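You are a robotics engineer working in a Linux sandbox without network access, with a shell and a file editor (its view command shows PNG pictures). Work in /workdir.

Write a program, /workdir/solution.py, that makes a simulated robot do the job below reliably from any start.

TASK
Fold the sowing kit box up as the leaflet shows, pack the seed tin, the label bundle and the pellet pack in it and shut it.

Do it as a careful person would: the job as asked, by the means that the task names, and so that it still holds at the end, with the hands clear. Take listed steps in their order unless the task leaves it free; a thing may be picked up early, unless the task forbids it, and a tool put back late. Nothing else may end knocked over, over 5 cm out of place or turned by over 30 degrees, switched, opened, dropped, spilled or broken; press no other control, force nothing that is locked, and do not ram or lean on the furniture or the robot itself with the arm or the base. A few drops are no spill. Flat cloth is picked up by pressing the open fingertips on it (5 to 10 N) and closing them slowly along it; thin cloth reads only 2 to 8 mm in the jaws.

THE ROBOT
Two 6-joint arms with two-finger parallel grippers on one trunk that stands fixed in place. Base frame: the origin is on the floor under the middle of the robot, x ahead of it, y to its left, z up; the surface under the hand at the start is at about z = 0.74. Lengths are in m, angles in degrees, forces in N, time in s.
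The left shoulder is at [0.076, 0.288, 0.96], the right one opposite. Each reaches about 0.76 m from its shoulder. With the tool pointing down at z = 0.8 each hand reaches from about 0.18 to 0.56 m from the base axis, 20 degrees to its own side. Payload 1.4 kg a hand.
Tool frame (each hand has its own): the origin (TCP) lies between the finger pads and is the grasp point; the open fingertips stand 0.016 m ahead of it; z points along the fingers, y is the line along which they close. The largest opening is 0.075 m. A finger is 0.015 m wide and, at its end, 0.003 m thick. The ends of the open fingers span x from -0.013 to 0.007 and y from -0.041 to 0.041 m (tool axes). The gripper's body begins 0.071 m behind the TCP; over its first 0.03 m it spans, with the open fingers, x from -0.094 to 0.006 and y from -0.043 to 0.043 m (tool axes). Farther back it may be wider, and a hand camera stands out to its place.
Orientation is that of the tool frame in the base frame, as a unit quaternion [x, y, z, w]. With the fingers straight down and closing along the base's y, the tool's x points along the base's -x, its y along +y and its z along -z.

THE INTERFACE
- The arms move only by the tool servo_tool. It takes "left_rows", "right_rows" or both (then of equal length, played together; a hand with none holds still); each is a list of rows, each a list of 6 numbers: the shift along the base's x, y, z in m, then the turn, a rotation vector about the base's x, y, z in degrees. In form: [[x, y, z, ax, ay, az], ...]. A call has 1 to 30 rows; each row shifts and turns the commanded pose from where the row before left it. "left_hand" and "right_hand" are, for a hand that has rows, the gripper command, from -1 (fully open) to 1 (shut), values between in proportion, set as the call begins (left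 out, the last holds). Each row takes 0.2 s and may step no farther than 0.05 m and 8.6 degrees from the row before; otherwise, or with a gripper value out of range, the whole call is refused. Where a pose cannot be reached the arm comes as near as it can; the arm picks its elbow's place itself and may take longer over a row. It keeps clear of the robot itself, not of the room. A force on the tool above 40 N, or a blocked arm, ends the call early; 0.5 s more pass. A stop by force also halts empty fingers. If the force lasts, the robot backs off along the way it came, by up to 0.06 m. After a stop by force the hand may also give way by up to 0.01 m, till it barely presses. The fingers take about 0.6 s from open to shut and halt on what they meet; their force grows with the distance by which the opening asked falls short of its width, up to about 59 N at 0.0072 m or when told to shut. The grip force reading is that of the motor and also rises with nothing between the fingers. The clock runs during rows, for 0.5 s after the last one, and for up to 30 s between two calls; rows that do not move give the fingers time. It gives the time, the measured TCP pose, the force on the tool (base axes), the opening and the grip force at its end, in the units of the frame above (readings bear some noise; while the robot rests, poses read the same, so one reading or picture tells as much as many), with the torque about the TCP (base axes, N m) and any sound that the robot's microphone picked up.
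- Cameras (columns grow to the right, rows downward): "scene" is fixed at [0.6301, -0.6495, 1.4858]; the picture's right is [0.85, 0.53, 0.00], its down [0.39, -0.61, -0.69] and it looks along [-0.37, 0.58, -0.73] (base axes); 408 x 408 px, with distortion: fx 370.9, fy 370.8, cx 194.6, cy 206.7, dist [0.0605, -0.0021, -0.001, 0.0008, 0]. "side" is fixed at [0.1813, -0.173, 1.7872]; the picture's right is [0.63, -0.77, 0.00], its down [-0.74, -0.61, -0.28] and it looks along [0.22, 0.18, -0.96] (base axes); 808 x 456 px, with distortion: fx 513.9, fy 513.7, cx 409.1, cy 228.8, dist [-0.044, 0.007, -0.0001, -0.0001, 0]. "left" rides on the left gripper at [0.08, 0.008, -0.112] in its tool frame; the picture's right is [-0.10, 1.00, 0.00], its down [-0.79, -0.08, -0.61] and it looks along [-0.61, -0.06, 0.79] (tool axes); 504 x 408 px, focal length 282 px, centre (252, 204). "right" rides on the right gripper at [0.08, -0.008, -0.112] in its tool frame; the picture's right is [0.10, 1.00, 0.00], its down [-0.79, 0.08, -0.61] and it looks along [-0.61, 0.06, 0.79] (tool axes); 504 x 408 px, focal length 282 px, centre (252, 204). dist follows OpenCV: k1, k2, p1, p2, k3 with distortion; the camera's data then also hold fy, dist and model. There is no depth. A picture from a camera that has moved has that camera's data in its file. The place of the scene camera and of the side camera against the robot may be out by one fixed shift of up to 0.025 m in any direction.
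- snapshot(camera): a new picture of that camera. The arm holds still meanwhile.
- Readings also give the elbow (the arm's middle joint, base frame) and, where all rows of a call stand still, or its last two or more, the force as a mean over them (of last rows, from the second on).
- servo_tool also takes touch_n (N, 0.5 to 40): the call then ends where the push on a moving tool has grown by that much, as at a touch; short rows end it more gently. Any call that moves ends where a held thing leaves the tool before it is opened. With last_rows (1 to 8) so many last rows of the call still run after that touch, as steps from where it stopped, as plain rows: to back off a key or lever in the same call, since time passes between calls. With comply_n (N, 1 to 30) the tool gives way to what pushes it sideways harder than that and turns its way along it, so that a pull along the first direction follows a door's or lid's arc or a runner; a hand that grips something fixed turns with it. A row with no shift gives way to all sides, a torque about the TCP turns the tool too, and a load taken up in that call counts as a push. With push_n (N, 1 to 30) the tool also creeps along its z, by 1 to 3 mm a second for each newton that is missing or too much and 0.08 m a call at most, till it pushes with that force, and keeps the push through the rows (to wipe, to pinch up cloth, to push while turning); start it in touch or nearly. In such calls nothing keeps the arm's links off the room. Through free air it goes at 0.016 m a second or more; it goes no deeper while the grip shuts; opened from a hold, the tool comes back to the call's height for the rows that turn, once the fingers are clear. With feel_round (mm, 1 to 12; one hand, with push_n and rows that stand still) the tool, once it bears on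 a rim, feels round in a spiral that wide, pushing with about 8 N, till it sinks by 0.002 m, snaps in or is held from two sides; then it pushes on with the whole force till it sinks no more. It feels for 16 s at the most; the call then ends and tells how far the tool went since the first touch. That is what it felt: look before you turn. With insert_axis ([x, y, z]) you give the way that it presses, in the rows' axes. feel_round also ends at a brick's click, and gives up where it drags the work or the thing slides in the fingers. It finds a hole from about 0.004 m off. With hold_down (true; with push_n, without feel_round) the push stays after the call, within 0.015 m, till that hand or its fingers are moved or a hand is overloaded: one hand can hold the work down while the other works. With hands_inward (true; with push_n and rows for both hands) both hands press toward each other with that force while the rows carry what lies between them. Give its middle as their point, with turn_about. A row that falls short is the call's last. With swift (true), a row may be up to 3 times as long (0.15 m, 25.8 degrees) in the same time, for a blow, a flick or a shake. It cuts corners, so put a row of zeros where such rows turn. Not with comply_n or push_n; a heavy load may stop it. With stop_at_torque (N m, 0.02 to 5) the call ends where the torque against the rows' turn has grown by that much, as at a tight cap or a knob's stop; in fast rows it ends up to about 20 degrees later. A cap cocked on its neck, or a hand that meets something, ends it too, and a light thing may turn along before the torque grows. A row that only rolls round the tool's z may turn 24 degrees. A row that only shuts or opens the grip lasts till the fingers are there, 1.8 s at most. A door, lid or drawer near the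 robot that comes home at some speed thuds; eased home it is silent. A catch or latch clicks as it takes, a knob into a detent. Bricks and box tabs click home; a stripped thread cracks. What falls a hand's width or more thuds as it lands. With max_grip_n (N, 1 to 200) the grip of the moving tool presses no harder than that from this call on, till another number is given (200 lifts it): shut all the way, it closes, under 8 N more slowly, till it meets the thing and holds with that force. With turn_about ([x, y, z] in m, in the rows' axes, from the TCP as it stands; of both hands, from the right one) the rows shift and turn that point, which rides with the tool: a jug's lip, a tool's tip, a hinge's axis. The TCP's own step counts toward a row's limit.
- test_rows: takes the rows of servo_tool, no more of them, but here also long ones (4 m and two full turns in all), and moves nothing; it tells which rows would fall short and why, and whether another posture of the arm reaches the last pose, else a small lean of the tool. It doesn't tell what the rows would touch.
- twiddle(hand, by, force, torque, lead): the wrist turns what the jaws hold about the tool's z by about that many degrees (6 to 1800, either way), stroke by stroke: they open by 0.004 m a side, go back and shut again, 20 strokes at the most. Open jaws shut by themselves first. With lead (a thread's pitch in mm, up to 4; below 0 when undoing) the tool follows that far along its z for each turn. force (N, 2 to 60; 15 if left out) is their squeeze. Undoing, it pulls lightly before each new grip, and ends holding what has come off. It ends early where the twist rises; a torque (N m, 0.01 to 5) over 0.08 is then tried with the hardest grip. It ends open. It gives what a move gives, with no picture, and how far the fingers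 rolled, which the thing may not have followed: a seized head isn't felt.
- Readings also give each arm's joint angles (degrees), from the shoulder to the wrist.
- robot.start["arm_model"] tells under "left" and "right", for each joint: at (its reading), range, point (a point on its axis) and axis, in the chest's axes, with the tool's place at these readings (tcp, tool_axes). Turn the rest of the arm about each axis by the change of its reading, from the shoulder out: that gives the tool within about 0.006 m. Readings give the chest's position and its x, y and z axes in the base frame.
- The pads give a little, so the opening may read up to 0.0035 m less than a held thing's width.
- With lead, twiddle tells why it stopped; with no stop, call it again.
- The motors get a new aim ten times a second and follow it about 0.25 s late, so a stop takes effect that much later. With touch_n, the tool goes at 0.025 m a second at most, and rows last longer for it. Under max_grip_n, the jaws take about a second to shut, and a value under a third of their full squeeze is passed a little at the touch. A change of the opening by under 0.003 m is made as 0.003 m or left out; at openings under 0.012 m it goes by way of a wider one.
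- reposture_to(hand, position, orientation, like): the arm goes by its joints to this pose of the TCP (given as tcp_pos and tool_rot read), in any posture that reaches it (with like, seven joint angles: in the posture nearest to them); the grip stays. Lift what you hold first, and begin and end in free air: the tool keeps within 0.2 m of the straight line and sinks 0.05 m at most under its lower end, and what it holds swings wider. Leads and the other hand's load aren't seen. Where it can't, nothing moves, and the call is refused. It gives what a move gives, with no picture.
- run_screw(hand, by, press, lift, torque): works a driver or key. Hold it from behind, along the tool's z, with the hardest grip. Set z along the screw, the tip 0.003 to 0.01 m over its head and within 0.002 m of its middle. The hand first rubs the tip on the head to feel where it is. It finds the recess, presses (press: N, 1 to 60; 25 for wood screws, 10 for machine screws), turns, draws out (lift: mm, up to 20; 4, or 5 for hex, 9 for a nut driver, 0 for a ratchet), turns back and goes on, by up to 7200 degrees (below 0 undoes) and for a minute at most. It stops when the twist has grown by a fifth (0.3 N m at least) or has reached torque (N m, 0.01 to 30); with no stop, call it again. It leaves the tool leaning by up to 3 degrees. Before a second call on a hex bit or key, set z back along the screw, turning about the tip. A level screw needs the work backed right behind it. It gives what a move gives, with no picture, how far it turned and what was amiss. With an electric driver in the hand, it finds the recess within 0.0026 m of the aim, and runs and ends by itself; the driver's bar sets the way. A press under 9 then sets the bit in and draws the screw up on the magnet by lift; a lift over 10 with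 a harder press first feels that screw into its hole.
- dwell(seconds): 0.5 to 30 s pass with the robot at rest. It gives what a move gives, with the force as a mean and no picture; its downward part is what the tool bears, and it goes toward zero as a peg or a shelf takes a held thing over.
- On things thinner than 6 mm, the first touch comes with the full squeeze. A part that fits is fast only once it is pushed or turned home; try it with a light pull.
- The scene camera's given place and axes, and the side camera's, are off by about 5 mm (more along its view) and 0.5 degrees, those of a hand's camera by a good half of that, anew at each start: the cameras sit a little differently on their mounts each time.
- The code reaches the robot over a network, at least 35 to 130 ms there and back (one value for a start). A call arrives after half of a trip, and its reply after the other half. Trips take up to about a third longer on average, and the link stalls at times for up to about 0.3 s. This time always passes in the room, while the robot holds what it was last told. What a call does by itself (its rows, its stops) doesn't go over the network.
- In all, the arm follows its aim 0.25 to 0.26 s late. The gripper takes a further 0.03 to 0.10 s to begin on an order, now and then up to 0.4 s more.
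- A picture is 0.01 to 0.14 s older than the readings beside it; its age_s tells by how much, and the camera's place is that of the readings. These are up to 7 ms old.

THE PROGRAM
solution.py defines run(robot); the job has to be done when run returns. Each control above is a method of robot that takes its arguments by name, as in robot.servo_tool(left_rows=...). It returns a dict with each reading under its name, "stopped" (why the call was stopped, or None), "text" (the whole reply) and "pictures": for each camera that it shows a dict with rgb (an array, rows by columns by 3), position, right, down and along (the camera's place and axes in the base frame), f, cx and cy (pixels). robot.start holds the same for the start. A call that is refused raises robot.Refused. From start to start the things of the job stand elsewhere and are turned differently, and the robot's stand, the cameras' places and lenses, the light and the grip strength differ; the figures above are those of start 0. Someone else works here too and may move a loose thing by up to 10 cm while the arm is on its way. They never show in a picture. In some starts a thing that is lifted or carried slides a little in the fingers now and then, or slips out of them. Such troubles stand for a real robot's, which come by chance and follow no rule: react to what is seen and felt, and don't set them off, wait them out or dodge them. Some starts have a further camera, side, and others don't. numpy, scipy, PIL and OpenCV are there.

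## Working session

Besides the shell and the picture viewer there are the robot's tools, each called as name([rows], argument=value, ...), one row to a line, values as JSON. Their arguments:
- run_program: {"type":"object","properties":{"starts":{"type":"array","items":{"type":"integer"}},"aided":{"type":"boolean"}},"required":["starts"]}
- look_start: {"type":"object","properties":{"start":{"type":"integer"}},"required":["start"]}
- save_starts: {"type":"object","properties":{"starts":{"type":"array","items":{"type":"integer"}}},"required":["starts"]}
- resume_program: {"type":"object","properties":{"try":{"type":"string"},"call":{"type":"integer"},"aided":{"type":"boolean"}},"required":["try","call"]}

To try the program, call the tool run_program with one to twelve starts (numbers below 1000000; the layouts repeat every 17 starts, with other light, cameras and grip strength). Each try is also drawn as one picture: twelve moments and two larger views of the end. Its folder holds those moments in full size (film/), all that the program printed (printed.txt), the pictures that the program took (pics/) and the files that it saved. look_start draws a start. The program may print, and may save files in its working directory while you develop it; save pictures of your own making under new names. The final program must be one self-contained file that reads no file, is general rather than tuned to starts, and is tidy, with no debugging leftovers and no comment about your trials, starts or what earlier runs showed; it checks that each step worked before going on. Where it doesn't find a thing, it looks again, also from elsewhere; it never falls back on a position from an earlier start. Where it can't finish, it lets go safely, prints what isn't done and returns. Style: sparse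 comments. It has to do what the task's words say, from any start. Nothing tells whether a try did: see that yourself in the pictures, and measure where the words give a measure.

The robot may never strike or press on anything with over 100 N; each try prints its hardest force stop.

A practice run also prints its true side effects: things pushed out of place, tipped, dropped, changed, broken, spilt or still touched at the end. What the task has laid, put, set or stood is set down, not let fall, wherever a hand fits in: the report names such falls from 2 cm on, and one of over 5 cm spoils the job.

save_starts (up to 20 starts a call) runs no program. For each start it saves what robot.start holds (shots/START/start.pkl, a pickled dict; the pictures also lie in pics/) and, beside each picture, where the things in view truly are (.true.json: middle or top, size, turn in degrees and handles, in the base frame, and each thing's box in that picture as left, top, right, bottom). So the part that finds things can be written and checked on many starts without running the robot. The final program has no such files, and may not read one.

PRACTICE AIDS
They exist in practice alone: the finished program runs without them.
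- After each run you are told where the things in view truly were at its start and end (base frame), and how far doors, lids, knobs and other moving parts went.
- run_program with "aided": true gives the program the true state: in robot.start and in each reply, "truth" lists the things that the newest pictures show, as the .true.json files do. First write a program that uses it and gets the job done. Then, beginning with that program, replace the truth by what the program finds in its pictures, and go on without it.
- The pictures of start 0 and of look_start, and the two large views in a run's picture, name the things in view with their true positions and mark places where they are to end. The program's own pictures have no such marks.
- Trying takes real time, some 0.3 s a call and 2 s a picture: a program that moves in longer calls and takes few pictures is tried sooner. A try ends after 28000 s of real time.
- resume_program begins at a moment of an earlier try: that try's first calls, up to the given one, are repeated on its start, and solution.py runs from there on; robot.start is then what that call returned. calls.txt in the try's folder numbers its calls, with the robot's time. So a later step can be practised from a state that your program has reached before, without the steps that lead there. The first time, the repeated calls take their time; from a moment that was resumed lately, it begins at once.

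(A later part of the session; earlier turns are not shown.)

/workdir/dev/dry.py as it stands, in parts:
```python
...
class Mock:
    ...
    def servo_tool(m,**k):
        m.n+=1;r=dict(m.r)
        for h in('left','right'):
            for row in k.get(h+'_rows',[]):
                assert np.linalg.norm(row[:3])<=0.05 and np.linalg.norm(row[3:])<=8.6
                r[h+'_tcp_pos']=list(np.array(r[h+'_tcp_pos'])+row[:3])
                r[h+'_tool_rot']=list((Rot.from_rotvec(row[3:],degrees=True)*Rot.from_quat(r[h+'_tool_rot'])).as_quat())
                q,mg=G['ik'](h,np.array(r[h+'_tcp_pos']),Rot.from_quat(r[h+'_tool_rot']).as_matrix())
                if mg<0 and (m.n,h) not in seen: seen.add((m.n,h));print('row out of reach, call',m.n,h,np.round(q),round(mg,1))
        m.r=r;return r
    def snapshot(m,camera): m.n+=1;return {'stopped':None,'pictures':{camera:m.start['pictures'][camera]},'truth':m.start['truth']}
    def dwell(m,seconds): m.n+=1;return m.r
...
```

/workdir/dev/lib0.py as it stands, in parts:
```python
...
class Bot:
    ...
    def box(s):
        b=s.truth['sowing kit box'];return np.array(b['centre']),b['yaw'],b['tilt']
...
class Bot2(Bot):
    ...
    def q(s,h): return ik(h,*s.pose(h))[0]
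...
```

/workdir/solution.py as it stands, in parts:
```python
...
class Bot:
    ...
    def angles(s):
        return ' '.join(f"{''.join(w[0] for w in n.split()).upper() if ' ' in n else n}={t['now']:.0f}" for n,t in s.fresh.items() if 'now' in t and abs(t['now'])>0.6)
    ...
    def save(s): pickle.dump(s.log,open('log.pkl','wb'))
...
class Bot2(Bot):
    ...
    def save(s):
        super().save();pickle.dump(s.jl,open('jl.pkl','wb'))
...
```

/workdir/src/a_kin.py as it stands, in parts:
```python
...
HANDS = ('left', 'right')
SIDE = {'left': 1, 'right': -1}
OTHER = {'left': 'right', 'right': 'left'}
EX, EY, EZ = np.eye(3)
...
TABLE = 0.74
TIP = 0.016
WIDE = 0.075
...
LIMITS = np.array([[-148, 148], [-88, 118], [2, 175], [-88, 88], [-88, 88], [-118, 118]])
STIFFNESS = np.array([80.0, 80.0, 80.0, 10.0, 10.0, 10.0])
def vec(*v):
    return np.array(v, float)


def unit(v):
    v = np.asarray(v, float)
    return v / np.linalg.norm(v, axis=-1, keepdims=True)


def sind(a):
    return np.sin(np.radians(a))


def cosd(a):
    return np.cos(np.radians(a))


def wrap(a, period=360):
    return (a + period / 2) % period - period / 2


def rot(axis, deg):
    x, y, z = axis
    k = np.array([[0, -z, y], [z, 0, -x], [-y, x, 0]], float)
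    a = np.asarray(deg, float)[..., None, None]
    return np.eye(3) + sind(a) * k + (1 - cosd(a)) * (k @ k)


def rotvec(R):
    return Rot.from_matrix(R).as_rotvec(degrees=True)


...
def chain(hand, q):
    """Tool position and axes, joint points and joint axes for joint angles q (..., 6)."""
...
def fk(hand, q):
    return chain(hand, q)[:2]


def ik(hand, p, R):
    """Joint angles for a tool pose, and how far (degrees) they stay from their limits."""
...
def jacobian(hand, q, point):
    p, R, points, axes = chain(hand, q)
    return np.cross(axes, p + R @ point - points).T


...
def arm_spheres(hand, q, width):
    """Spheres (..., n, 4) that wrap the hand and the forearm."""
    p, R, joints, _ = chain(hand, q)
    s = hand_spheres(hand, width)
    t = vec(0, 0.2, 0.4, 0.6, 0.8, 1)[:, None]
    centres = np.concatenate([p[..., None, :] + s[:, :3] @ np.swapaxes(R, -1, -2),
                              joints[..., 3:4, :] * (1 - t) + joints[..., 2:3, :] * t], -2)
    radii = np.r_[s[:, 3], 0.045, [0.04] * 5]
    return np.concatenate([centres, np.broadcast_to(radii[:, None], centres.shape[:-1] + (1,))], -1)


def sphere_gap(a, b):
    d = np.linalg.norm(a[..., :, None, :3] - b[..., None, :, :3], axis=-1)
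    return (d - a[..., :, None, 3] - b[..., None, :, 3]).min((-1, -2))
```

```bash
cd /workdir; cat > dev/col.py <<'EOF'
exec(open('/workdir/src/a_kin.py').read())
import pickle,re
np.set_printoptions(precision=3,suppress=True,linewidth=170)
D=pickle.load(open('/workdir/runs/016_start0/D.pkl','rb'))
QL=[];QR=[];QB=[]
for kind,pr,Rr,p0,p1,Rl,tx in D:
    m=re.search(r'left hand would fall short: row (\d) \(row \d: the arm would meet (.*?); short by ([\d.]+) m',tx)
    if 'right hand' in tx or not m: continue
    if int(m[1])!=(4 if kind=='arm' else 2): continue
    p=p1+unit(p0-p1)*float(m[3])
    if 'other' in m[2]: QL.append(ik('left',p,Rl)[0]);QR.append(ik('right',pr,Rr)[0])
    else: QB.append(ik('left',p,Rl)[0])
QL,QR,QB=map(np.array,(QL,QR,QB))
def sph(h,q,x):
    p,R,J,A=chain(h,q);s=arm_spheres(h,q,0.075)
    ex=[np.c_[J[:,4]+A[:,4]*x[0],0*q[:,0]+x[1]],np.c_[J[:,3]+A[:,4]*x[2],0*q[:,0]+x[3]],np.c_[J[:,3]+A[:,3]*x[4],0*q[:,0]+x[5]],np.c_[J[:,3]-A[:,3]*x[4],0*q[:,0]+x[5]],np.c_[J[:,4],0*q[:,0]+x[6]]]
    return np.concatenate([s,np.stack(ex,1)],1)
best=None
for x0 in ([.06,.035,0,.04,.03,.035,.04],[-.06,.035,0,.04,.03,.035,.04],[.04,.045,.04,.04,.03,.035,.04]):
    f=lambda x:np.maximum(sphere_gap(sph('left',QL,x),sph('right',QR,x)),-0.005)
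    r=least_squares(f,x0,loss='soft_l1',f_scale=0.01);print(r.x,r.cost,np.percentile(sphere_gap(sph('left',QL,r.x),sph('right',QR,r.x)),[0,5,25,50,75,90,95,100]))
    if best is None or r.cost<best.cost: best=r
a,b=sph('left',QL,best.x),sph('right',QR,best.x)
d=np.linalg.norm(a[:,:,None,:3]-b[:,None,:,:3],axis=-1)-a[:,:,None,3]-b[:,None,:,3]
for k in np.argsort(-d.min((1,2)))[:12]: print(round(d[k].min(),3),np.unravel_index(d[k].argmin(),d[k].shape),np.round(QL[k]),np.round(QR[k]))
EOF
python dev/col.py | sed 's/np.int64//g'
```

```text
[ 0.078  0.034  0.239 -0.026 -0.075  0.101  0.031] 0.0013809976683737705 [-0.193 -0.174 -0.13  -0.114 -0.089 -0.067 -0.039 -0.012]
[-0.041  0.122  0.101  0.112 -0.099  0.133  0.108] 0.0013809976683737705 [-0.25  -0.228 -0.211 -0.198 -0.183 -0.16  -0.15  -0.121]
[0.114 0.06  0.006 0.084 0.045 0.087 0.032] 0.0013809976683737705 [-0.138 -0.121 -0.098 -0.087 -0.069 -0.044 -0.038 -0.015]
-0.012 ((26), (26)) [ -2.  34.  91.  77. -16. -74.] [ 57.  58.  68.  50. -26.  28.]
-0.019 ((9), (24)) [ -0.  10. 137.  23. -41. -27.] [ 64.  52.  91.  27. -44.  40.]
-0.021 ((26), (27)) [-12.  13. 125.  -0. -17.  55.] [ 58.  43. 103.  27. -41.  32.]
-0.022 ((26), (26)) [  6.  40. 119.  41. -38.  -1.] [ 59.  69.  63.  54. -39.  63.]
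-0.03 ((27), (27)) [-51.  32. 121.   4.  25. -69.] [ 26.  57.  73.  53.  22. -53.]
-0.035 ((26), (24)) [-17.  37. 111.  32. -33.  65.] [ 57.  31. 119.  -2. -15.  48.]
-0.04 ((26), (26)) [-13.  25. 114.  -3.   1.  55.] [ 56.  47.  93.  29. -23.  32.]
-0.049 ((27), (27)) [-46.  29. 115.  19.  15. -22.] [ 29.  64.  59.  67.  20. -63.]
-0.058 ((26), (26)) [-24.  46.  95.  50. -15.  49.] [ 62.  36. 114.   4. -27.  37.]
-0.059 ((26), (27)) [-29.  27. 111.  50. -35. -76.] [ 51.  31. 120.   3. -18.  -1.]
-0.063 ((26), (27)) [-34.  48. 120. -36.  17. -84.] [40. 44. 87. 44.  5. 28.]
-0.065 ((26), (27)) [-16.  14. 126.  21. -26. -81.] [ 54.  44.  99.  32. -18.  44.]
```

```bash
cd /workdir; python - <<'EOF'
s=open('dev/col.py').read()
s=s[:s.index('def sph')]+'''
def sph(h,q,x):
    p,R,J,A=chain(h,q);s=arm_spheres(h,q,0.075)
    s[:,[6,7,8,9,12,13,14,15],3]+=x[7];s[:,[10,11,16,17],3]+=x[8];s[:,[4,5],3]+=x[9];s[:,[0,1,3],3]+=x[10];s[:,18,3]=x[11]
    ex=[np.c_[J[:,4]+A[:,4]*x[0],0*q[:,0]+x[1]],np.c_[J[:,3]+A[:,4]*x[2],0*q[:,0]+x[3]],np.c_[J[:,3]+A[:,3]*x[4],0*q[:,0]+x[5]],np.c_[J[:,3]-A[:,3]*x[4],0*q[:,0]+x[5]],np.c_[J[:,4],0*q[:,0]+x[6]]]
    return np.concatenate([s,np.stack(ex,1)],1)
best=None
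for x0 in ([.06,.035,0,.04,.03,.035,.04],[-.06,.035,0,.04,.03,.035,.04],[.04,.045,.04,.04,.03,.035,.04],[.07,.035,.05,.03,.03,.035,.04]):
    x0=np.r_[x0,-.01,0,0,0,.04]
    f=lambda x:np.r_[sphere_gap(sph('left',QL,x),sph('right',QR,x)),(x-x0)*0.3]
    r=least_squares(f,x0,loss='cauchy',f_scale=0.01);print(r.x,round(r.cost,4),np.percentile(r.fun[:-12],[0,5,25,50,75,90,95,100]))
    if best is None or r.cost<best.cost: best=r
a,b=sph('left',QL,best.x),sph('right',QR,best.x)
d=np.linalg.norm(a[:,:,None,:3]-b[:,None,:,:3],axis=-1)-a[:,:,None,3]-b[:,None,:,3]
for k in np.argsort(-d.min((1,2)))[:12]: print(round(d[k].min(),3),np.unravel_index(d[k].argmin(),d[k].shape),np.round(QL[k]),np.round(QR[k]))
'''
open('dev/col.py','w').write(s)
EOF
python dev/col.py | sed 's/np.int64//g'
```

```text
[ 0.065  0.038  0.     0.04   0.009  0.045  0.035 -0.013 -0.012 -0.011 -0.008  0.04 ] 0.0025 [-0.022 -0.01  -0.004  0.     0.004  0.014  0.025  0.038]
[-0.052  0.025  0.009  0.049  0.057  0.019  0.066 -0.009 -0.013 -0.026 -0.009  0.041] 0.005 [-0.024 -0.015 -0.004  0.     0.011  0.032  0.044  0.07 ]
[ 0.065  0.038  0.037  0.017  0.012  0.043  0.035 -0.013 -0.012 -0.011 -0.008  0.04 ] 0.0025 [-0.022 -0.01  -0.004  0.     0.004  0.014  0.025  0.038]
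[ 0.066  0.038  0.049  0.007  0.026  0.028  0.034 -0.013 -0.012 -0.01  -0.008  0.051] 0.0025 [-0.022 -0.01  -0.004 -0.     0.004  0.014  0.025  0.038]
0.038 ((11), (24)) [ -7.  14. 139.  -4. -21. -17.] [ 53.  56.  66.  61. -33. -74.]
0.037 ((11), (24)) [ -2.  34.  91.  77. -16. -74.] [ 57.  58.  68.  50. -26.  28.]
0.035 ((11), (24)) [-15.  24. 129.   3. -23. -18.] [ 48.  49.  88.  38. -27.  81.]
0.032 ((24), (17)) [-32.  41.  99.  47.   4. -62.] [ 28.  41. 106.   2.  43.  -3.]
0.032 ((3), (24)) [-28.  14. 116.  52. -11. -66.] [ 49.  40. 105.  26. -36. -48.]
0.029 ((17), (24)) [-20. -13. 147.   8.  -6. -81.] [ 55.  44.  90.  39. -24. -26.]
0.024 ((11), (24)) [-21.  43.  74.  40.  13. -64.] [41. 61. 59. 66. 28. 69.]
0.023 ((3), (24)) [-16.  14. 126.  21. -26. -81.] [ 54.  44.  99.  32. -18.  44.]
0.015 ((9), (24)) [-11.  18. 114.  36. -14.  -5.] [50. 54. 72. 58. 10. 84.]
0.015 ((10), (24)) [-24.  39.  82.  37.  11. -12.] [43. 53. 74. 55.  9. 83.]
0.014 ((3), (24)) [-23.  11. 126.  31. -10. -80.] [ 52.  41. 104.  18. -28.  32.]
0.014 ((3), (24)) [-15.  28. 121.  -8. -21. -89.] [ 53.  53.  78.  40. -27.  -0.]
```

```bash
cd /workdir; python - <<'EOF'
s=open('src/a_kin.py').read()
s=s.replace('''    p, R, joints, _ = chain(hand, q)
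    s = hand_spheres''','''    p, R, joints, axes = chain(hand, q)
    s = hand_spheres''').replace('''                              joints[..., 3:4, :] * (1 - t)''','''                              joints[..., 4:5, :] + 0.068 * axes[..., 4:5, :],
                              joints[..., 3:4, :] * (1 - t)''').replace("np.r_[s[:, 3], 0.045, [0.04] * 5]","np.r_[s[:, 3], 0.043, 0.05, [0.04] * 5]")
s+='''

def trunk_gap(spheres):
    s = spheres[..., :-3, :]
    front = np.where(s[..., 2] - s[..., 3] < 0.87, 0.16, 0.125)
    return (s[..., 0] - s[..., 3] - front).min(-1)
'''
open('src/a_kin.py','w').write(s)
EOF
cat > dev/feas.py <<'EOF'
exec(open('/workdir/src/a_kin.py').read())
def grasp(u,a,psi,sg):
    e=np.cross(u,EZ);z=-EZ*cosd(psi)+e*sind(psi);y=sg*u
    return rot(e,a)@np.c_[np.cross(y,z),y,z]
def best(box,C,u,span,amax,psis=(-30,-15,0,15,30),amin=0):
    B=rot(EZ,box[2]);e=np.cross(u,EZ);out=(-99,)
    for h in HANDS:
      for sg in (1,-1):
        for psi in psis:
            R=B@grasp(u,np.linspace(amin,amax,4),psi,sg)
            p=vec(box[0],box[1],TABLE)+(C+np.array(span)[:,None,None]*e)@B.T-R@vec(0,-sg*0.02,TIP)
            q,m=ik(h,p,R);m=np.minimum(m,trunk_gap(arm_spheres(h,q,0.05))*500).min(1).max()-abs(psi)*0.1
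            if m>out[0]: out=(m,h[0],sg,psi)
    return out
if __name__=='__main__':
  for name,C,u,span in (('near',vec(-.0815,0,0),-EX,(-.04,0,.04)),('far',vec(.0815,0,0),EX,(-.04,0,.04)),('inner',vec(0,-.128,0),-EY,(0,)),('flap',vec(0,.2676,0),EY,(-.03,0,.03)),('nwing',vec(-.077,.21,0),-EX,(-.02,.02)),('fwing',vec(.077,.21,0),EX,(-.02,.02))):
    print(name)
    for x in (0.36,0.44):
        for y in (0.05,0.15,0.25):
            print(x,y,' '.join('%4.0f%s%+3d'%(lambda b:(b[0],b[1],b[3]))(best((x,y,yaw),C,u,span,45)) for yaw in (-30,-15,0,15,30,45)))
EOF
python dev/feas.py
```

```text
near
0.36 0.05   20r+15   22r+15   18r+30   26l-15   26l-15   25l-15
0.36 0.15   18r+30   17l-30   19l-15   24l-15   26l-15   29l +0
0.36 0.25   19l+15   18l+15   19l-15   21l-15   26l-15   25l-15
0.44 0.05   36r+30   32r+30    6l-30   30l-30   34l-30   40l-15
0.44 0.15   29r+30    9r+30   11l-30   22l-30   33l-30   40l-15
0.44 0.25   15l+30    6l+30    6l-30   15l-30   28l-30   33l-30
far
0.36 0.05   42r-30   37r-30   41l+30   42l+15   45l+15   43l+15
0.36 0.15   39l +0   38l +0   42l +0   43l +0   46l+15   48l+15
0.36 0.25   39l +0   39l+30   39l+30   41l +0   44l +0   46l +0
0.44 0.05   44r-30   23r-30   18l+30   39l+30   46l+30   53l+30
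0.44 0.15   18r-30   14l +0   25l+30   38l+30   46l+15   52l+30
0.44 0.25   36l-30   27l +0   27l +0   36l+30   42l+30   48l+15
inner
0.36 0.05   15l +0   14l +0   24l-15   28r-30   40r-15   45r-30
0.36 0.15   26l+15   28l +0   40l +0   37l-15   37l-15   41r-30
0.36 0.25   24l+15   32l+15   44l +0   46l +0   43l +0   41l +0
0.44 0.05   34l-15   38l-30   26r-30   34r-30   40r-30   36r-30
0.44 0.15   40l-15   47l-15   47l-30   37l-30   18l-30   12r-30
0.44 0.25   40l-15   43l +0   47l-15   45l-15   43l-30   29l-30
flap
0.36 0.05   49l+30   43l +0   44l +0   22l +0   14l-30   -6l-30
0.36 0.15   47l+15   49l+15   43l +0   28l-15   16l-30   -6l-30
0.36 0.25   42l+30   45l+15   44l +0   29l-15   16l-30   -6l-30
0.44 0.05   54l+30   48l+30   40l+15   40l+15   21l +0   13l-15
0.44 0.15   42l+30   55l+30   47l+30   43l +0   29l +0   15l-15
0.44 0.25   19l+30   45l+30   51l+15   44l+15   29l +0   15l-15
nwing
0.36 0.05    9l+30    8l+30   18l-30    3l+30   -9l+30  -17r+30
0.36 0.15   18l+30   18l+30   19l+30    3l+30   -9l+30  -17l+30
0.36 0.25   34l+30   26l+30   19l+30    3l+30   -9l+30  -17l+30
0.44 0.05   -9l+30   -8l+30    3l-30   21l-30   20l +0   10l+15
0.44 0.15    1l+30    5l+30    4l+30   12l-30   20l +0   10l+15
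0.44 0.25   12l+30    5l+30   11l+30   10l+30   14l +0   10l+15
fwing
0.36 0.05   24l-30   37l +0   38l+30   38l-15   28l-30    9l-30
0.36 0.15   39l-30   39l-15   38l+15   36l-30   28l-30    9l-30
0.36 0.25   42l-30   42l-15   40l +0   30l+30   28l-30    9l-30
0.44 0.05  -10l-30    3l +0   29l +0   42l +0   40l +0   37l-15
0.44 0.15    9l-30   15l-15   28l +0   39l-15   39l-15   38l-15
0.44 0.25    9l-30   16l-30   26l-30   38l +0   37l-30   36l-15
```

```bash
cd /workdir; cat >> src/a_kin.py <<'EOF'


def hand_points(hand, width):
    """Points on the surface of the fingers, the rail, the motor and the camera (tool frame)."""
    rows = []
    for z in np.linspace(TIP, -0.058, 11):
        back = max(-0.004 - 0.9 * (TIP - z), -0.056)
        thick = np.interp(z, (-0.058, -0.04, -0.02, 0, TIP), (0.03, 0.024, 0.015, 0.008, 0.003))
        for x in np.linspace(back, 0.007, 2 + int(-back / 0.012)):
            rows += [(x, s * (width / 2 + t), z) for s in (-1, 1) for t in (0, thick)]
    rows += itertools.product(np.linspace(-0.08, 0.008, 6), np.linspace(-0.048, 0.048, 7), (-0.062, -0.088))
    rows += itertools.product((-0.094,), (-0.018, 0, 0.018), (-0.075, -0.093, -0.112))
    eye = vec(0.088, 0.008 * SIDE[hand], -0.122)
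    rows += [eye + rot(EY, -38) @ d for d in itertools.product((-0.021, 0, 0.021), (-0.021, 0.021), (-0.012, 0.012))]
    rows += [(x, 0, -0.125) for x in (0.01, 0.03, 0.05)]
    return np.array(rows)
EOF
cat > src/b_box.py <<'EOF'


CARD = 0.003
SPRING_BACK = 26.0


def mirrored(half):
    return half + [(-x, y) for x, y in half[::-1]]


def blank_panels():
    """Name -> (parent, middle of the crease, outward direction, outline) of the flat blank."""
    panels = {
        'base': (None, (0, 0), (0, 1), mirrored([(81.5, -76.6), (81.5, 76.5)])),
        'front wall': ('base', (0, -76.6), (0, -1), mirrored([(82.5, -124.7), (82.5, -76.6)])),
        'wall top': ('front wall', (0, -124.7), (0, -1), mirrored([(79.5, -131.5), (79.5, -124.7)])),
        'inner wall': ('wall top', (0, -131.5), (0, -1), mirrored([(76.5, -177.8), (79, -131.5)])),
        'back wall': ('base', (0, 76.5), (0, 1), mirrored([(81.5, 76.5), (81.5, 124.3)])),
        'lid': ('back wall', (0, 124.3), (0, 1), mirrored([(77, 124.3), (77, 267.6)])),
        'lid flap': ('lid', (0, 267.6), (0, 1), mirrored([(73, 267.6), (61, 310.1)])),
    }
    right = {
        'side': ('base', (81.5, 0), (1, 0), [(81.5, -73.3), (130.3, -73.3), (130.3, 73.3), (81.5, 73.3)]),
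        'front ear': ('side', (106.8, -73.3), (0, -1),
                      [(85, -133.2), (118, -133.2), (128.5, -115), (128.5, -73.3), (85, -73.3)]),
        'back ear': ('side', (106.8, 73.3), (0, 1), [(85, 73.3), (128.5, 73.3), (128.5, 110), (118, 130), (85, 130)]),
        'lid wing': ('lid', (77, 198), (1, 0), [(77, 132), (86, 134.5), (95, 141), (104, 151), (112, 163),
                                                (117.7, 176), (117.7, 247), (77, 262.5)]),
    }
    for word, s in (('left', -1), ('right', 1)):
        for name, (parent, crease, out, outline) in right.items():
            panels[f'{word} {name}'] = (f'{word} side' if parent == 'side' else parent, (s * crease[0], crease[1]),
                                        (s * out[0], out[1]), [(s * x, y) for x, y in outline[::s]])
    return {name: (parent, vec(*crease, CARD * 500) / 1000, vec(*out, 0), np.array(outline) / 1000)
            for name, (parent, crease, out, outline) in panels.items()}


PANELS = blank_panels()


class Box:
    """Where the box stands and how far each crease is folded."""

    def __init__(self, x, y, yaw, angles=None):
        self.x, self.y, self.yaw = x, y, yaw
        self.angles = dict.fromkeys(PANELS, 0.0) if angles is None else dict(angles)

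    def but(self, **angles):
        return Box(self.x, self.y, self.yaw, {**self.angles, **{k.replace('_', ' '): v for k, v in angles.items()}})

    def bent(self, angles):
        return Box(self.x, self.y, self.yaw, {**self.angles, **angles})

    @property
    def axes(self):
        return rot(EZ, self.yaw)

    def world(self, p):
        return np.asarray(p, float) @ self.axes.T + (self.x, self.y, TABLE)

    def local(self, p):
        return (np.asarray(p, float) - (self.x, self.y, TABLE)) @ self.axes

    def frames(self):
        """Name -> (R, t) that take points of the flat blank to where that panel has them."""
        frames = {}
        for name, (parent, crease, out, _) in PANELS.items():
            if parent is None:
                frames[name] = self.axes, vec(self.x, self.y, TABLE)
            else:
                R, t = frames[parent]
                fold = rot(np.cross(out, EZ), self.angles[name])
                frames[name] = R @ fold, t + R @ (crease - fold @ crease)
        return frames

    def gap(self, points, skip=()):
        """The least distance from the points to the card."""
        least = np.inf
        for name, (R, t) in self.frames().items():
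            if name not in skip:
                outline = PANELS[name][3]
                low, high = np.r_[outline.min(0), 0], np.r_[outline.max(0), CARD]
                p = (points - t) @ R
                d = np.maximum(np.maximum(low - p, p - high), 0)
                least = min(least, np.sqrt((d * d).sum(-1).min()))
        return least


def reach_of(name):
    _, crease, out, outline = PANELS[name]
    return ((outline - crease[:2]) @ out[:2]).max()
EOF
cat > src/c_arms.py <<'EOF'


class Trouble(Exception):
    pass


class Arms:
    """Both arms, moved along paths of true joint angles."""

    def __init__(self, robot):
        self.robot = robot
        self.reading = robot.start
        self.offset = {h: np.zeros(6) for h in HANDS}
        self.aim = {h: self.read(h) for h in HANDS}

    def read(self, hand):
        return vec(*self.reading[hand + '_tcp_pos']), Rot.from_quat(self.reading[hand + '_tool_rot']).as_matrix()

    def width(self, hand):
        return self.reading[hand + '_width']

    def joints(self, hand):
        return ik(hand, *self.read(hand))[0] + self.offset[hand]

    def aimed(self, hand):
        return ik(hand, *self.aim[hand])[0] + self.offset[hand]

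    def pose(self, hand):
        return fk(hand, self.joints(hand))

    def point(self, hand, point):
        p, R = self.pose(hand)
        return p + R @ point

    def spheres(self, hand):
        return arm_spheres(hand, self.joints(hand), self.width(hand))

    def force(self, hand, point):
        """The force that the hand puts on what it touches, from how far the joints give."""
        q = self.joints(hand)
        weight = 1 / vec(0.5, 0.5, 0.5, 0.07, 0.07, 0.07)
        torque = STIFFNESS * np.radians(self.aimed(hand) - q)
        return np.linalg.lstsq(jacobian(hand, q, point).T * weight[:, None], weight * torque, rcond=None)[0]

    def run(self, paths, widths=None, step=0.03, turn=6.0, **options):
        """Plays the paths together. Returns False where the call ended early or fell short."""
        count = max(len(path) for path in paths.values())
        at = dict(self.aim)
        rows = {h: [] for h in paths}
        for i in range(count):
            moves = {}
            for h, path in paths.items():
                p, R = fk(h, path[min(i, len(path) - 1)] - self.offset[h])
                moves[h] = np.r_[p - at[h][0], rotvec(R @ at[h][1].T)]
                at[h] = p, R
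            size = max(max(np.linalg.norm(m[:3]) / step, np.linalg.norm(m[3:]) / turn) for m in moves.values())
            n = max(int(np.ceil(size - 1e-6)), 1)
            for h, m in moves.items():
                rows[h] += [(m / n).tolist()] * n
        for h, w in (widths or {}).items():
            options[h + '_hand'] = float(np.clip(1 - 2 * w / WIDE, -1, 1))
        for first in range(0, len(rows[h]), 30):
            self.reading = self.robot.servo_tool(**{h + '_rows': r[first:first + 30] for h, r in rows.items()}, **options)
            short = [h for h in paths if self.reading['stopped'] or any(k.startswith(h + ' hand out') for k in self.reading)]
            if short:
                for h in paths:
                    self.aim[h] = self.read(h)
                return False
        self.aim = at
        return True

    def move(self, hand, path, width=None, **options):
        return self.run({hand: np.atleast_2d(path)}, None if width is None else {hand: width}, **options)

    def jaws(self, hand, width, force=200, wait=4):
        """Opens or shuts the jaws where the hand is and waits till they rest."""
        self.move(hand, [self.aimed(hand)] * wait, width, max_grip_n=force)
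        for _ in range(5):
            before = self.width(hand)
            self.move(hand, [self.aimed(hand)])
            if abs(self.width(hand) - before) < 0.0007:
                break
        return self.width(hand)


def solve(hand, where, R, point, force=None):
    """Joint angles that put a point of the tool somewhere, and press there with a force."""
    q = ik(hand, where - R @ point, R)[0]
    if force is not None:
        force = np.broadcast_to(force, q.shape[:-1] + (3,))
        flat = q.reshape(-1, 6)
        torque = [jacobian(hand, a, point).T @ f for a, f in zip(flat, force.reshape(-1, 3))]
        q = q + np.degrees(np.array(torque) / STIFFNESS).reshape(q.shape)
    return q
EOF
cat > src/e_job.py <<'EOF'


PARK = {'left': vec(15, 0, 100, 60, 0, 0), 'right': vec(-15, 0, 100, 60, 0, 0)}
NOSE = vec(0.0015, 0, TIP)


def astride(out, roll, lean, flip):
    """Tool axes with the jaws across a crease: rolled about it and leant along it."""
    along = np.cross(out, EZ)
    z = -EZ * cosd(lean) + along * sind(lean)
    return rot(along, roll) @ np.c_[np.cross(flip * out, z), flip * out, z]


def low_corner(R):
    return 0.0015 + np.clip(-R[2, 0] * 0.05, -0.0055, 0.0055)


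class Job:
    def __init__(self, robot):
        self.arms = Arms(robot)
        self.box = None

    def room(self, hand, q, width, box=None, skip=(), other=None, tip=0.012):
        """How much room a path leaves, in degrees or in steps of 2 mm."""
        q = np.atleast_2d(q)
        p, R = fk(hand, q)
        spheres = arm_spheres(hand, q, width)
        other = self.arms.spheres(OTHER[hand]) if other is None else other
        gaps = [trunk_gap(spheres).min(), sphere_gap(spheres, other).min(),
                (spheres[:, 18:, 2] - spheres[:, 18:, 3]).min() - TABLE]
        shape = hand_points(hand, width)
        points = p[:, None] + shape @ np.swapaxes(R, 1, 2)
        clear = shape[:, 2] < TIP - tip
        slope = (points[:, clear, 2] - TABLE) / np.minimum((TIP - shape[clear, 2]) / 0.1, 1)
        gaps.append(slope.min())
        if box is not None:
            gaps.append(3 * (box.gap(points[:, clear], skip) - 0.002))
        return min(gaps) * 500

    def choose(self, options, what):
        """The option with most room. Each is (cost, hand, joints, margin, keywords for room, result)."""
        best, result = -np.inf, None
        for cost, hand, q, margin, keywords, value in sorted(options, key=lambda o: o[0] - min(o[3], 20)):
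            if min(margin, 20) - cost <= best or margin < 2:
                continue
            room = min(margin, 20, self.room(hand, q, **keywords))
            if room > 0 and room - cost > best:
                best, result = room - cost, value
        if result is None:
            raise Trouble(f'no way to reach {what}')
        return result

    def travel(self, hand, goal, width=None):
        """Through free air to the joint angles of the goal."""
        arms = self.arms
        start = arms.aimed(hand)
        opening = max(arms.width(hand), width or 0)

        def lifted(q, height):
            p, R = fk(hand, q)
            up, margin = ik(hand, p + vec(0, 0, height), R)
            return up if margin > 1 else np.clip(q + vec(0, -150, 0, 0, 0, 0) * height, *LIMITS.T)

        best = None
        for height, via in itertools.product((0, 0.04, 0.08, 0.14), ([], [PARK[hand]])):
            knots = [start, lifted(start, height), *via, lifted(goal, height), goal]
            path = np.vstack([np.linspace(a, b, int(np.abs(b - a).max() / 5) + 2)[1:] for a, b in zip(knots, knots[1:])])
            score = min(self.room(hand, path, opening, self.box, tip=-0.1), 12) - 0.03 * len(path)
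            if best is None or score > best[0]:
                best = score, path
        if not arms.move(hand, best[1], width, step=0.045, turn=8, max_grip_n=200):
            raise Trouble('an arm was stopped on its way')

    def park(self, hand):
        if np.abs(self.arms.aimed(hand) - PARK[hand]).max() > 3:
            self.travel(hand, PARK[hand])

    def settle(self, hand, where, R, point, tolerance=0.0012):
        """Brings a point of the tool to a place in free air and returns the aim's lead."""
        lead = np.zeros(3)
        for _ in range(4):
            self.arms.move(hand, solve(hand, where + lead, R, point), step=0.015)
            error = where - self.arms.point(hand, point)
            if np.linalg.norm(error[:2]) < tolerance:
                break
            lead[:2] += 0.7 * error[:2]
        return lead

    def plan_ratchet(self, name, spots):
        _, crease, out, _ = PANELS[name]
        along, box, length = np.cross(out, EZ), self.box, reach_of(name)
        options = []
        for hand, flip, lean, spot, top in itertools.product(HANDS, (1, -1), (-30, -20, -10, 0, 10, 20, 30), spots, (52, 45)):
            R = box.axes @ astride(out, np.linspace(-4, top, 5), lean, flip)
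            point = vec(low_corner(R[0]), -flip * length / 2, TIP)
            q, margin = ik(hand, box.world(crease + spot * along + vec(0, 0, CARD / 2)) - R @ point, R)
            keywords = dict(width=length, box=box, skip=[n for n in PANELS if abs(box.angles[n]) < 12 or n == name],
                            other=arm_spheres(OTHER[hand], PARK[OTHER[hand]], WIDE))
            cost = 0.25 * abs(lean) + 0.6 * (52 - top) + 30 * abs(spot - spots[0])
            options.append((cost, hand, q, margin.min(), keywords, (hand, flip, lean, spot, top)))
        return self.choose(options, 'the ' + name)

    def ratchet(self, name, bend, spots):
        """Folds a flap that lies on the table: one fingertip holds the crease down, the other lifts the edge."""
        arms, box = self.arms, self.box
        _, crease, out, _ = PANELS[name]
        length = reach_of(name)
        hand, flip, lean, spot, top = self.plan_ratchet(name, spots)
        say('ratchet', name, hand, flip, lean, spot, top)
        self.park(OTHER[hand])
        angle = box.angles[name]
        corner = low_corner(box.axes @ astride(out, 0, lean, flip))

        def axes(roll):
            return box.axes @ astride(out, roll, lean, flip)

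        def pad(width):
            return vec(corner, -flip * (width / 2 + 0.001), TIP)

        def at(place, roll, width, press=0.0):
            return solve(hand, place, axes(roll), pad(width), -press * EZ)

        def anchor():
            return np.r_[arms.point(hand, pad(arms.width(hand)))[:2], TABLE + CARD]

        width = min(length + 0.016, WIDE)
        level = -np.degrees((CARD + 0.001) / width) if angle < 5 else 0
        place = box.world(crease + spot * np.cross(out, EZ) - 0.0075 * out + vec(0, 0, CARD / 2))
        self.travel(hand, at(place + 0.07 * EZ, level, width), width)
        place = place + self.settle(hand, place + 0.008 * EZ, axes(level), pad(width))
        arms.move(hand, at(place, level, width, 4), step=0.004)
        for stroke in range(7):
            first = angle < 5
            press, squeeze = (23, 16) if first else (17, 11)
            place = anchor()
            arms.move(hand, at(place, level, arms.width(hand), press), step=0.012)
            expected = (length + 0.004) * cosd(angle)
            arms.move(hand, at(place, level, expected, press), 0, step=0.002, max_grip_n=squeeze)
            width = arms.jaws(hand, 0, squeeze, wait=2)
            say('  shut', round(width * 1e3, 1), 'expected', round(expected * 1e3, 1))
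            if width < 0.012:
                if angle < 30:
                    break
                angle = 90
            place, roll = anchor(), min(top, bend - angle)
            if angle == 90:
                arms.jaws(hand, 0, 25, wait=1)
            arms.move(hand, [at(place, a, width - 0.005 * (a > 15) * (angle < 90), press) for a in np.arange(level, roll, 2.5)[1:]]
                      + [at(place, roll, width - 0.005 * (angle < 90), press)])
            done = angle + roll >= bend - 0.1
            angle += max(roll - SPRING_BACK, 0)
            place, back, width = anchor(), max(roll - SPRING_BACK + 4, 0), arms.width(hand)
            arms.move(hand, [at(place, a, width, 10) for a in np.linspace(roll, back, 6)[1:]])
            width += 0.012
            arms.move(hand, at(place, back, width, 7), width, step=0.002, max_grip_n=200)
            level = 0
            if done:
                break
            place = anchor() - 0.002 * box.axes @ out
            arms.move(hand, [at(place, a, width, 6) for a in np.linspace(back, 0, 6)[1:]])
        p, R = arms.pose(hand)
        arms.move(hand, [ik(hand, p - d * R[:, 2], R)[0] for d in (0.005, 0.02, 0.04, 0.06)], step=0.012)
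        box.angles[name] = angle
EOF
cat > dev/shim.py <<'EOF'


import pickle
from PIL import Image
np.set_printoptions(precision=4, suppress=True, linewidth=170)
OFF0 = {'left': np.array([-0.6, -0.09, 0.01, -0.27, 2.12, -2.8]), 'right': np.array([0.29, 0.12, 0.14, 0.64, -1.96, -2.59])}
_f = None
def say(*a):
    global _f
    if _f is None: _f = open('out.txt', 'w')
    print(*a, file=_f, flush=True)
def fmt(v, n=1): return '[' + ' '.join(f'{x:.{n}f}' for x in v) + ']'
SHORT = {n: ''.join(w[0] for w in n.split()).upper() for n in PANELS}
class Spy:
    def __init__(s, robot):
        s.robot = robot; s.start = robot.start; s.Refused = robot.Refused; s.n = 0; s.truth = {}; s.job = None; s.log = []; s.last = robot.start; s.verbose = True; s.note(robot.start); s.prev = ''
    def note(s, r):
        t = r.get('truth')
        if t: s.fresh = {x['name'].replace('sowing kit box ', ''): x for x in t}; s.truth.update(s.fresh)
    def box(s):
        b = s.truth['sowing kit box']; c = b['centre']
        A = [(PANELS[k][1][:2], np.array(s.fresh[k]['pivot'][:2]) - c[:2]) for k in ('left side', 'right side', 'back wall', 'front wall') if k in s.fresh]
        y2 = np.degrees(np.arctan2(sum(a[0] * b[1] - a[1] * b[0] for a, b in A), sum(a @ b for a, b in A))) if A else b['yaw']
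        return Box(c[0], c[1], b['yaw'] + 0.5 * np.clip(wrap(y2 - b['yaw']), -1, 1), {n: s.truth[n]['now'] if n in s.truth and n != 'base' else 0.0 for n in PANELS})
    def state(s):
        if 'sowing kit box' not in s.truth: return ''
        b = s.box(); t = s.truth['sowing kit box']['tilt']
        return f'box {b.x*1e3:.0f} {b.y*1e3:.0f} {b.yaw:.1f}' + (f' tilt{t}' if t else ''), {SHORT[n]: round(a) for n, a in b.angles.items()}
    def servo_tool(s, **k):
        r = s.robot.servo_tool(**k); s.n += 1; s.note(r); s.last = r
        odd = [f'{k}: {str(v)[:110]}' for k, v in r.items() if k not in s.start and 'joints allow' not in k and 'mean force' not in k] + ([r['stopped']] if r['stopped'] else [])
        if s.verbose or odd:
            o = f'#{s.n}'; st = s.state()
            for h in HANDS:
                if h + '_rows' in k and s.job:
                    a = s.job.arms; a.reading = r; b = s.box() if st else s.job.box
                    o += f" {h[0].upper()}{fmt(b.local(a.point(h, NOSE)) * 1e3, 0) if b else ''} w{r[h + '_width'] * 1e3:.0f} f{fmt(-np.array(r[h + '_force']) @ (b.axes if b else np.eye(3)), 0)}"
            if st:
                if s.prev:
                    o += ' ' + ' '.join(f'{n}={a}' for n, a in st[1].items() if a != s.prev[1][n]) + (' ' + st[0] if st[0] != s.prev[0] else '')
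                s.prev = st
            say(o, *odd)
        return r
    def snapshot(s, camera):
        r = s.robot.snapshot(camera=camera); s.n += 1; s.note(r); return r
    def photo(s, camera, name):
        r = s.snapshot(camera); Image.fromarray(r['pictures'][camera]['rgb']).save(name + '.png')
        s.log.append((camera, name, {k: v for k, v in {**s.last, **r}.items() if k != 'text'})); pickle.dump(s.log, open('log.pkl', 'wb'))
    def __getattr__(s, k): return getattr(s.robot, k)
    def summary(s):
        st = s.state(); say('==', st[0], ' '.join(f'{n}={a}' for n, a in st[1].items() if a))
def aided_job(robot):
    spy = Spy(robot); job = Job(spy); spy.job = job; job.arms.offset = {h: OFF0[h].copy() for h in HANDS}
    def see():
        spy.snapshot('side'); job.box = spy.box(); spy.summary()
    job.see = see; see()
    return spy, job
EOF
cat > dev/t1.py <<'EOF'
def run(robot):
    spy,job=aided_job(robot)
    job.park('right')
    for name in ('left side','right side'):
        job.ratchet(name,118,(0,-0.03,0.03));job.see()
    job.park('left');job.see()
EOF
cat > mk <<'EOF'
#!/bin/bash
cd /workdir; cat src/*.py dev/shim.py "$1" > solution.py; python dev/dry.py ${2:-0}
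EOF
chmod +x mk; python - <<'EOF'
s=open('/workdir/dev/dry.py').read()
s=s.replace("        m.r=r;return r","            if h+'_hand' in k: r[h+'_width']=max((1-k[h+'_hand'])/2*0.075,0.0) if k[h+'_hand']<1 or k.get('max_grip_n',200)==200 else 0.045\n        m.r=r;return r")
open('/workdir/dev/dry.py','w').write(s)
EOF
time ./mk dev/t1.py; grep -v '^#' /tmp/dry/out.txt
```

```text
dry ok, calls 84
== box 406 93 16.3 
ratchet left side left -1 -20 0 45
  shut 45.0 expected 52.8
  shut 45.0 expected 49.9
  shut 45.0 expected 41.6
  shut 45.0 expected 28.8
  shut 45.0 expected 12.8
== box 406 93 16.3 
ratchet right side left 1 0 -0.03 52
  shut 45.0 expected 52.8
  shut 45.0 expected 47.5
  shut 45.0 expected 32.5
  shut 45.0 expected 11.0
== box 406 93 16.3 
== box 406 93 16.3 solution.py:372: RuntimeWarning: divide by zero encountered in divide
  slope = (points[:, clear, 2] - TABLE) / np.minimum((TIP - shape[clear, 2]) / 0.1, 1)

real	0m1.111s
user	0m1.105s
sys	0m0.082s
```

```bash
cd /workdir; sed -i 's|np.minimum((TIP - shape\[clear, 2\]) / 0.1, 1)|np.clip((TIP - shape[clear, 2]) / 0.1, 0.12, 1)|' src/e_job.py; ./mk dev/t1.py
```

```text
dry ok, calls 84
```

run_program(starts=[0], aided=true)

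```text
start 0: the program ran to its end; ended at 154 s after 83 calls; force stops 0; side effects: none; picture: runs/017_start0/film.png
truly, at the start (base frame, m): sowing kit box middle [0.406, 0.093, 0.741], turned 16.0 degrees; seed tin middle [0.613, -0.158, 0.75], turned 118.0 degrees; sowing kit box inside top [0.406, 0.094, 0.743], turned 16.0 degrees; label bundle middle [0.431, -0.2, 0.749], turned -17.0 degrees; pellet pack middle [0.342, -0.332, 0.75], turned -178.0 degrees; sowing kit box left side middle [0.305, 0.063, 0.741], turned to -0.0 degrees (shut 90.0, open 0.0); sowing kit box left back ear middle [0.277, 0.159, 0.741], turned to 0.0 degrees (shut 90.0, open 0.0); sowing kit box left front ear middle [0.334, -0.036, 0.741], turned to -0.0 degrees (shut 90.0, open 0.0); sowing kit box back wall middle [0.378, 0.189, 0.741], turned to -0.0 degrees (shut 90.0, open 0.0); sowing kit box front wall middle [0.435, -0.004, 0.741], turned to -0.0 degrees (shut 90.0, open 0.0); sowing kit box wall top middle [0.442, -0.03, 0.741], turned to -0.0 degrees (shut 90.0, open 0.0); sowing kit box inner wall middle [0.45, -0.056, 0.741], turned to 0.0 degrees (shut 90.0, open 0.0); sowing kit box right side middle [0.508, 0.122, 0.741], turned to -0.0 degrees (shut 90.0, open 0.0); sowing kit box left lid wing middle [0.258, 0.257, 0.741], turned to 0.0 degrees (shut 90.0, open 0.0); sowing kit box lid middle [0.351, 0.281, 0.741], turned to 0.0 degrees (shut 90.0, open 0.0); sowing kit box right back ear middle [0.479, 0.218, 0.741], turned to 0.0 degrees (shut 90.0, open 0.0)
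truly, at the end (base frame, m): sowing kit box middle [0.372, 0.102, 0.742], turned 13.0 degrees; seed tin middle [0.613, -0.158, 0.75], turned 118.0 degrees; sowing kit box inside top [0.371, 0.103, 0.743], turned 13.0 degrees; label bundle middle [0.431, -0.2, 0.749], turned -17.0 degrees; pellet pack middle [0.342, -0.332, 0.75], turned -178.0 degrees; sowing kit box lid flap middle [0.308, 0.382, 0.742], turned to 0.3 degrees (shut 90.0, open 0.0); sowing kit box lid middle [0.328, 0.293, 0.741], turned to 0.0 degrees (shut 90.0, open 0.0); sowing kit box right lid wing middle [0.42, 0.317, 0.742], turned to 0.1 degrees (shut 90.0, open 0.0); sowing kit box right back ear middle [0.441, 0.22, 0.762], turned to 0.3 degrees (shut 90.0, open 0.0); sowing kit box left lid wing middle [0.235, 0.275, 0.742], turned to 0.4 degrees (shut 90.0, open 0.0); sowing kit box back wall middle [0.349, 0.2, 0.742], turned to -0.1 degrees (shut 90.0, open 0.0); sowing kit box left back ear middle [0.258, 0.179, 0.762], turned to 0.0 degrees (shut 90.0, open 0.0); sowing kit box right side middle [0.464, 0.123, 0.762], turned to 58.1 degrees (shut 90.0, open 0.0); sowing kit box left side middle [0.28, 0.081, 0.762], turned to 58.1 degrees (shut 90.0, open 0.0); leaflet middle [0.672, 0.172, 0.873], turned -79.0 degrees; sowing kit box inner wall middle [0.406, -0.05, 0.742], turned to 0.0 degrees (shut 90.0, open 0.0)
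truly, parts that move: sowing kit box left side turns from 90 (shut) to 0 (open) degrees: -0 at the start, -0 to 112.9 on the way, 58.1 at the end; sowing kit box left back ear turns from 90 (shut) to 0 (open) degrees: 0 at the start, 0 to 0.1 on the way, 0 at the end; sowing kit box left front ear turns from 90 (shut) to 0 (open) degrees: -0 at the start, -0 to 0.1 on the way, 0.1 at the end; sowing kit box back wall turns from 90 (shut) to 0 (open) degrees: -0 at the start, -0.7 to 1.8 on the way, -0.1 at the end; sowing kit box front wall turns from 90 (shut) to 0 (open) degrees: -0 at the start, -0.1 to 0.7 on the way, 0.1 at the end; sowing kit box wall top turns from 90 (shut) to 0 (open) degrees: -0 at the start, -0.1 to -0 on the way, -0 at the end; sowing kit box inner wall turns from 90 (shut) to 0 (open) degrees: 0 at the start, 0 to 0 on the way, 0 at the end; sowing kit box right side turns from 90 (shut) to 0 (open) degrees: -0 at the start, -0 to 110.6 on the way, 58.1 at the end
```

```bash
cd /workdir; cat > o <<'EOF'
#!/bin/bash
cat $(ls -d /workdir/runs/* | tail -1)/out.txt
EOF
chmod +x o; ./o | awk '/^#/{k=$2$3$4$5; if(k==p && NF<9)next; p=k} {print}'
```

```text
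== box 406 93 16.3 
#2 R[-172 -445 244] w75 f[-0 1 -0]
ratchet left side left -1 -20 0 45
#3 L[-108 -4 72] w65 f[-1 1 0] 
#4 L[-107 -5 12] w65 f[1 0 -1] 
#5 L[-111 -1 5] w65 f[-1 -1 -10] 
#6 L[-116 4 2] w65 f[-3 -0 -23]  box 406 93 16.2
#7 L[-107 6 2] w50 f[-0 -2 -23]  box 402 92 16.9
#8 L[-108 6 2] w50 f[0 -0 -22] 
  shut 49.6 expected 52.8
#10 L[-96 4 18] w43 f[0 -1 -22] LS=47
#11 L[-104 3 15] w42 f[-0 1 -10] LS=27
#12 L[-109 2 17] w55 f[0 1 -8] LS=19
#13 L[-114 1 7] w55 f[-1 0 -9] LS=16
#14 L[-116 2 5] w55 f[-0 -0 -17] FW=1 BW=2 LS=9 box 402 92 16.9 tilt5
#15 L[-109 2 5] w44 f[-0 0 -17]  box 400 90 16.0 tilt5
#16 L[-109 2 5] w43 f[0 -0 -16] 
  shut 42.9 expected 49.9
#18 L[-97 3 19] w42 f[2 -2 -20] BW=0 LS=48 box 400 90 16.0
#19 L[-104 2 15] w42 f[0 1 -10] LS=29
#20 L[-108 1 16] w54 f[-0 1 -8] LS=22 box 401 91 16.1
#21 L[-112 -0 7] w54 f[0 0 -10] LS=20
#22 L[-114 1 6] w54 f[-1 0 -17] LS=18
#23 L[-106 3 5] w44 f[1 -1 -18]  box 399 90 16.1
  shut 44.0 expected 41.6
#26 L[-95 3 19] w42 f[1 -1 -17] FW=0 LS=63
#27 L[-102 1 15] w42 f[-0 0 -10] LS=43
#28 L[-106 1 16] w54 f[-0 0 -8] FW=1 LS=30 box 400 90 16.0
#29 L[-110 -0 7] w54 f[1 1 -9] 
#30 L[-111 1 5] w54 f[-0 0 -18] 
#31 L[-102 2 5] w41 f[2 1 -18] FW=0 LS=32 box 398 90 16.0
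#32 L[-102 2 5] w41 f[3 0 -18]  box 398 90 16.1
  shut 40.7 expected 28.8
#34 L[-92 2 17] w38 f[1 -3 -16] LS=78
#35 L[-99 0 14] w37 f[-0 -2 -10] LS=59
#36 L[-103 0 16] w50 f[-1 0 -7] LS=38 box 399 90 16.0
#37 L[-107 -1 7] w50 f[-1 1 -8] 
#38 L[-109 1 5] w50 f[-0 -0 -17] 
#39 L[-84 1 4] w3 f[0 -2 -17] LS=88 box 398 90 16.0
#40 L[-84 1 4] w2 f[0 0 -16] 
  shut 2.2 expected 12.8
#44 L[-80 2 3] w3 f[5 1 -17] LS=113
#45 L[-80 1 6] w2 f[-0 1 -11] LS=96 box 398 91 16.8
#46 L[-88 1 6] w16 f[2 -0 -7] LS=80 box 399 91 16.7
#47 L[-84 1 60] w15 f[-0 0 1] BW=-1 LS=67 box 397 108 14.2 tilt13
== box 397 108 14.1 tilt13 BW=-1 LS=67
ratchet right side left 1 0 -0.03 52
#49 L[107 27 74] w65 f[-0 -0 -1] BW=0 LS=59 box 398 107 14.9
#50 L[107 28 13] w65 f[-0 0 -1] 
#51 L[108 28 13] w65 f[1 -0 0] 
#52 L[107 30 11] w65 f[-0 1 -0] 
#53 L[108 29 3] w65 f[1 -0 -4] 
#54 L[107 28 -0] w64 f[6 -1 -20] 
#55 L[103 26 -1] w52 f[-1 1 -21] RS=1 box 401 108 15.0
#56 L[103 27 -1] w52 f[-1 0 -21] 
  shut 52.5 expected 52.8
#58 L[91 28 18] w44 f[-1 -0 -22] RS=53 box 399 107 14.9
#59 L[94 25 15] w13 f[-0 1 -0] LS=58 RS=23 box 400 107 14.8 stopped in row 6 (left hand): the held thing left the tool; the commanded pose is now the measured one stopped in row 6 (left hand): the held thing left the tool; the commanded pose is now the measured one
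#60 L[106 26 19] w55 f[-1 -0 -6]  box 396 104 14.1
#61 L[111 25 4] w56 f[-0 -2 -5] 
#62 L[111 26 1] w56 f[-0 -1 -17] RS=20
#63 L[105 27 1] w44 f[0 -2 -16] RS=18 box 398 104 14.1
#64 L[105 26 2] w41 f[-1 1 -17] RS=19
  shut 41.4 expected 47.3
#66 L[91 27 19] w42 f[3 0 -22] RS=72
#67 L[99 26 16] w41 f[-1 -1 -10] RS=51
#68 L[103 26 18] w53 f[-0 -2 -6] RS=35
#69 L[107 26 3] w54 f[1 -2 -6] 
#70 L[107 26 1] w54 f[1 -0 -16] 
#71 L[94 25 1] w27 f[-3 1 -17] RS=54 box 399 104 14.2
#72 L[87 25 1] w14 f[1 -2 -18] RS=70 box 399 104 14.7
#73 L[82 26 1] w3 f[2 -2 -17] RS=84
  shut 3.0 expected 32.2
#75 L[83 26 1] w3 f[1 0 -18] RS=85
#76 L[82 25 1] w3 f[1 -0 -18] 
#77 L[78 26 2] w3 f[-5 3 -19] RS=111 box 398 104 14.1
#78 L[80 25 3] w3 f[0 -3 -11] RS=95 box 395 104 13.8
#79 L[88 26 4] w16 f[-0 -1 -7] RS=78 box 393 103 13.8
#80 L[97 26 58] w16 f[-1 0 0] RS=58 box 372 102 12.9
== box 372 102 12.9 LS=58 RS=58
#82 L[53 273 241] w16 f[-1 0 -0] 
== box 372 102 12.9 LS=58 RS=58
```

```bash
cd /workdir; cat > dev/t2.py <<'EOF'
def run(robot):
    spy,job=aided_job(robot);arms=job.arms;box=job.box;hand='left';flip=-1;lean=-20;out=-EX
    corner=low_corner(box.axes@astride(out,0,lean,flip))
    pad=lambda w:vec(corner,-flip*(w/2+0.001),TIP)
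    at=lambda place,roll,w,press:solve(hand,place,box.axes@astride(out,roll,lean,flip),pad(w),-press*EZ)
    anchor=lambda:np.r_[arms.point(hand,pad(arms.width(hand)))[:2],TABLE+CARD]
    now=28
    for top,hold in ((28,25),(45,1),(58,20)):
        place=anchor()
        arms.move(hand,[at(place,a,0.003,16) for a in np.linspace(now,top,15)],0,max_grip_n=35)
        spy.note(robot.dwell(seconds=hold));say(spy.truth['left side']['now'],arms.reading['left_ft_torque'])
        arms.move(hand,[at(place,a,0.003,14) for a in np.linspace(top,0,15)])
        for w in (0.02,0.04,0.055): arms.move(hand,at(place,0,w,14),w,step=0.003)
        spy.note(robot.dwell(seconds=5));say('rest',spy.truth['left side']['now'])
        place=anchor()
        arms.move(hand,at(place,0,0.003,14),0,step=0.003,max_grip_n=15);arms.jaws(hand,0,35);now=0
EOF
./mk dev/t2.py; sed -n 43,46p runs/017_start0/calls.txt | cut -c1-150
```

```text
dry ok, calls 31
43 77.9 s servo_tool
44 80.9 s servo_tool
45 82.5 s servo_tool
46 84.2 s servo_tool
```

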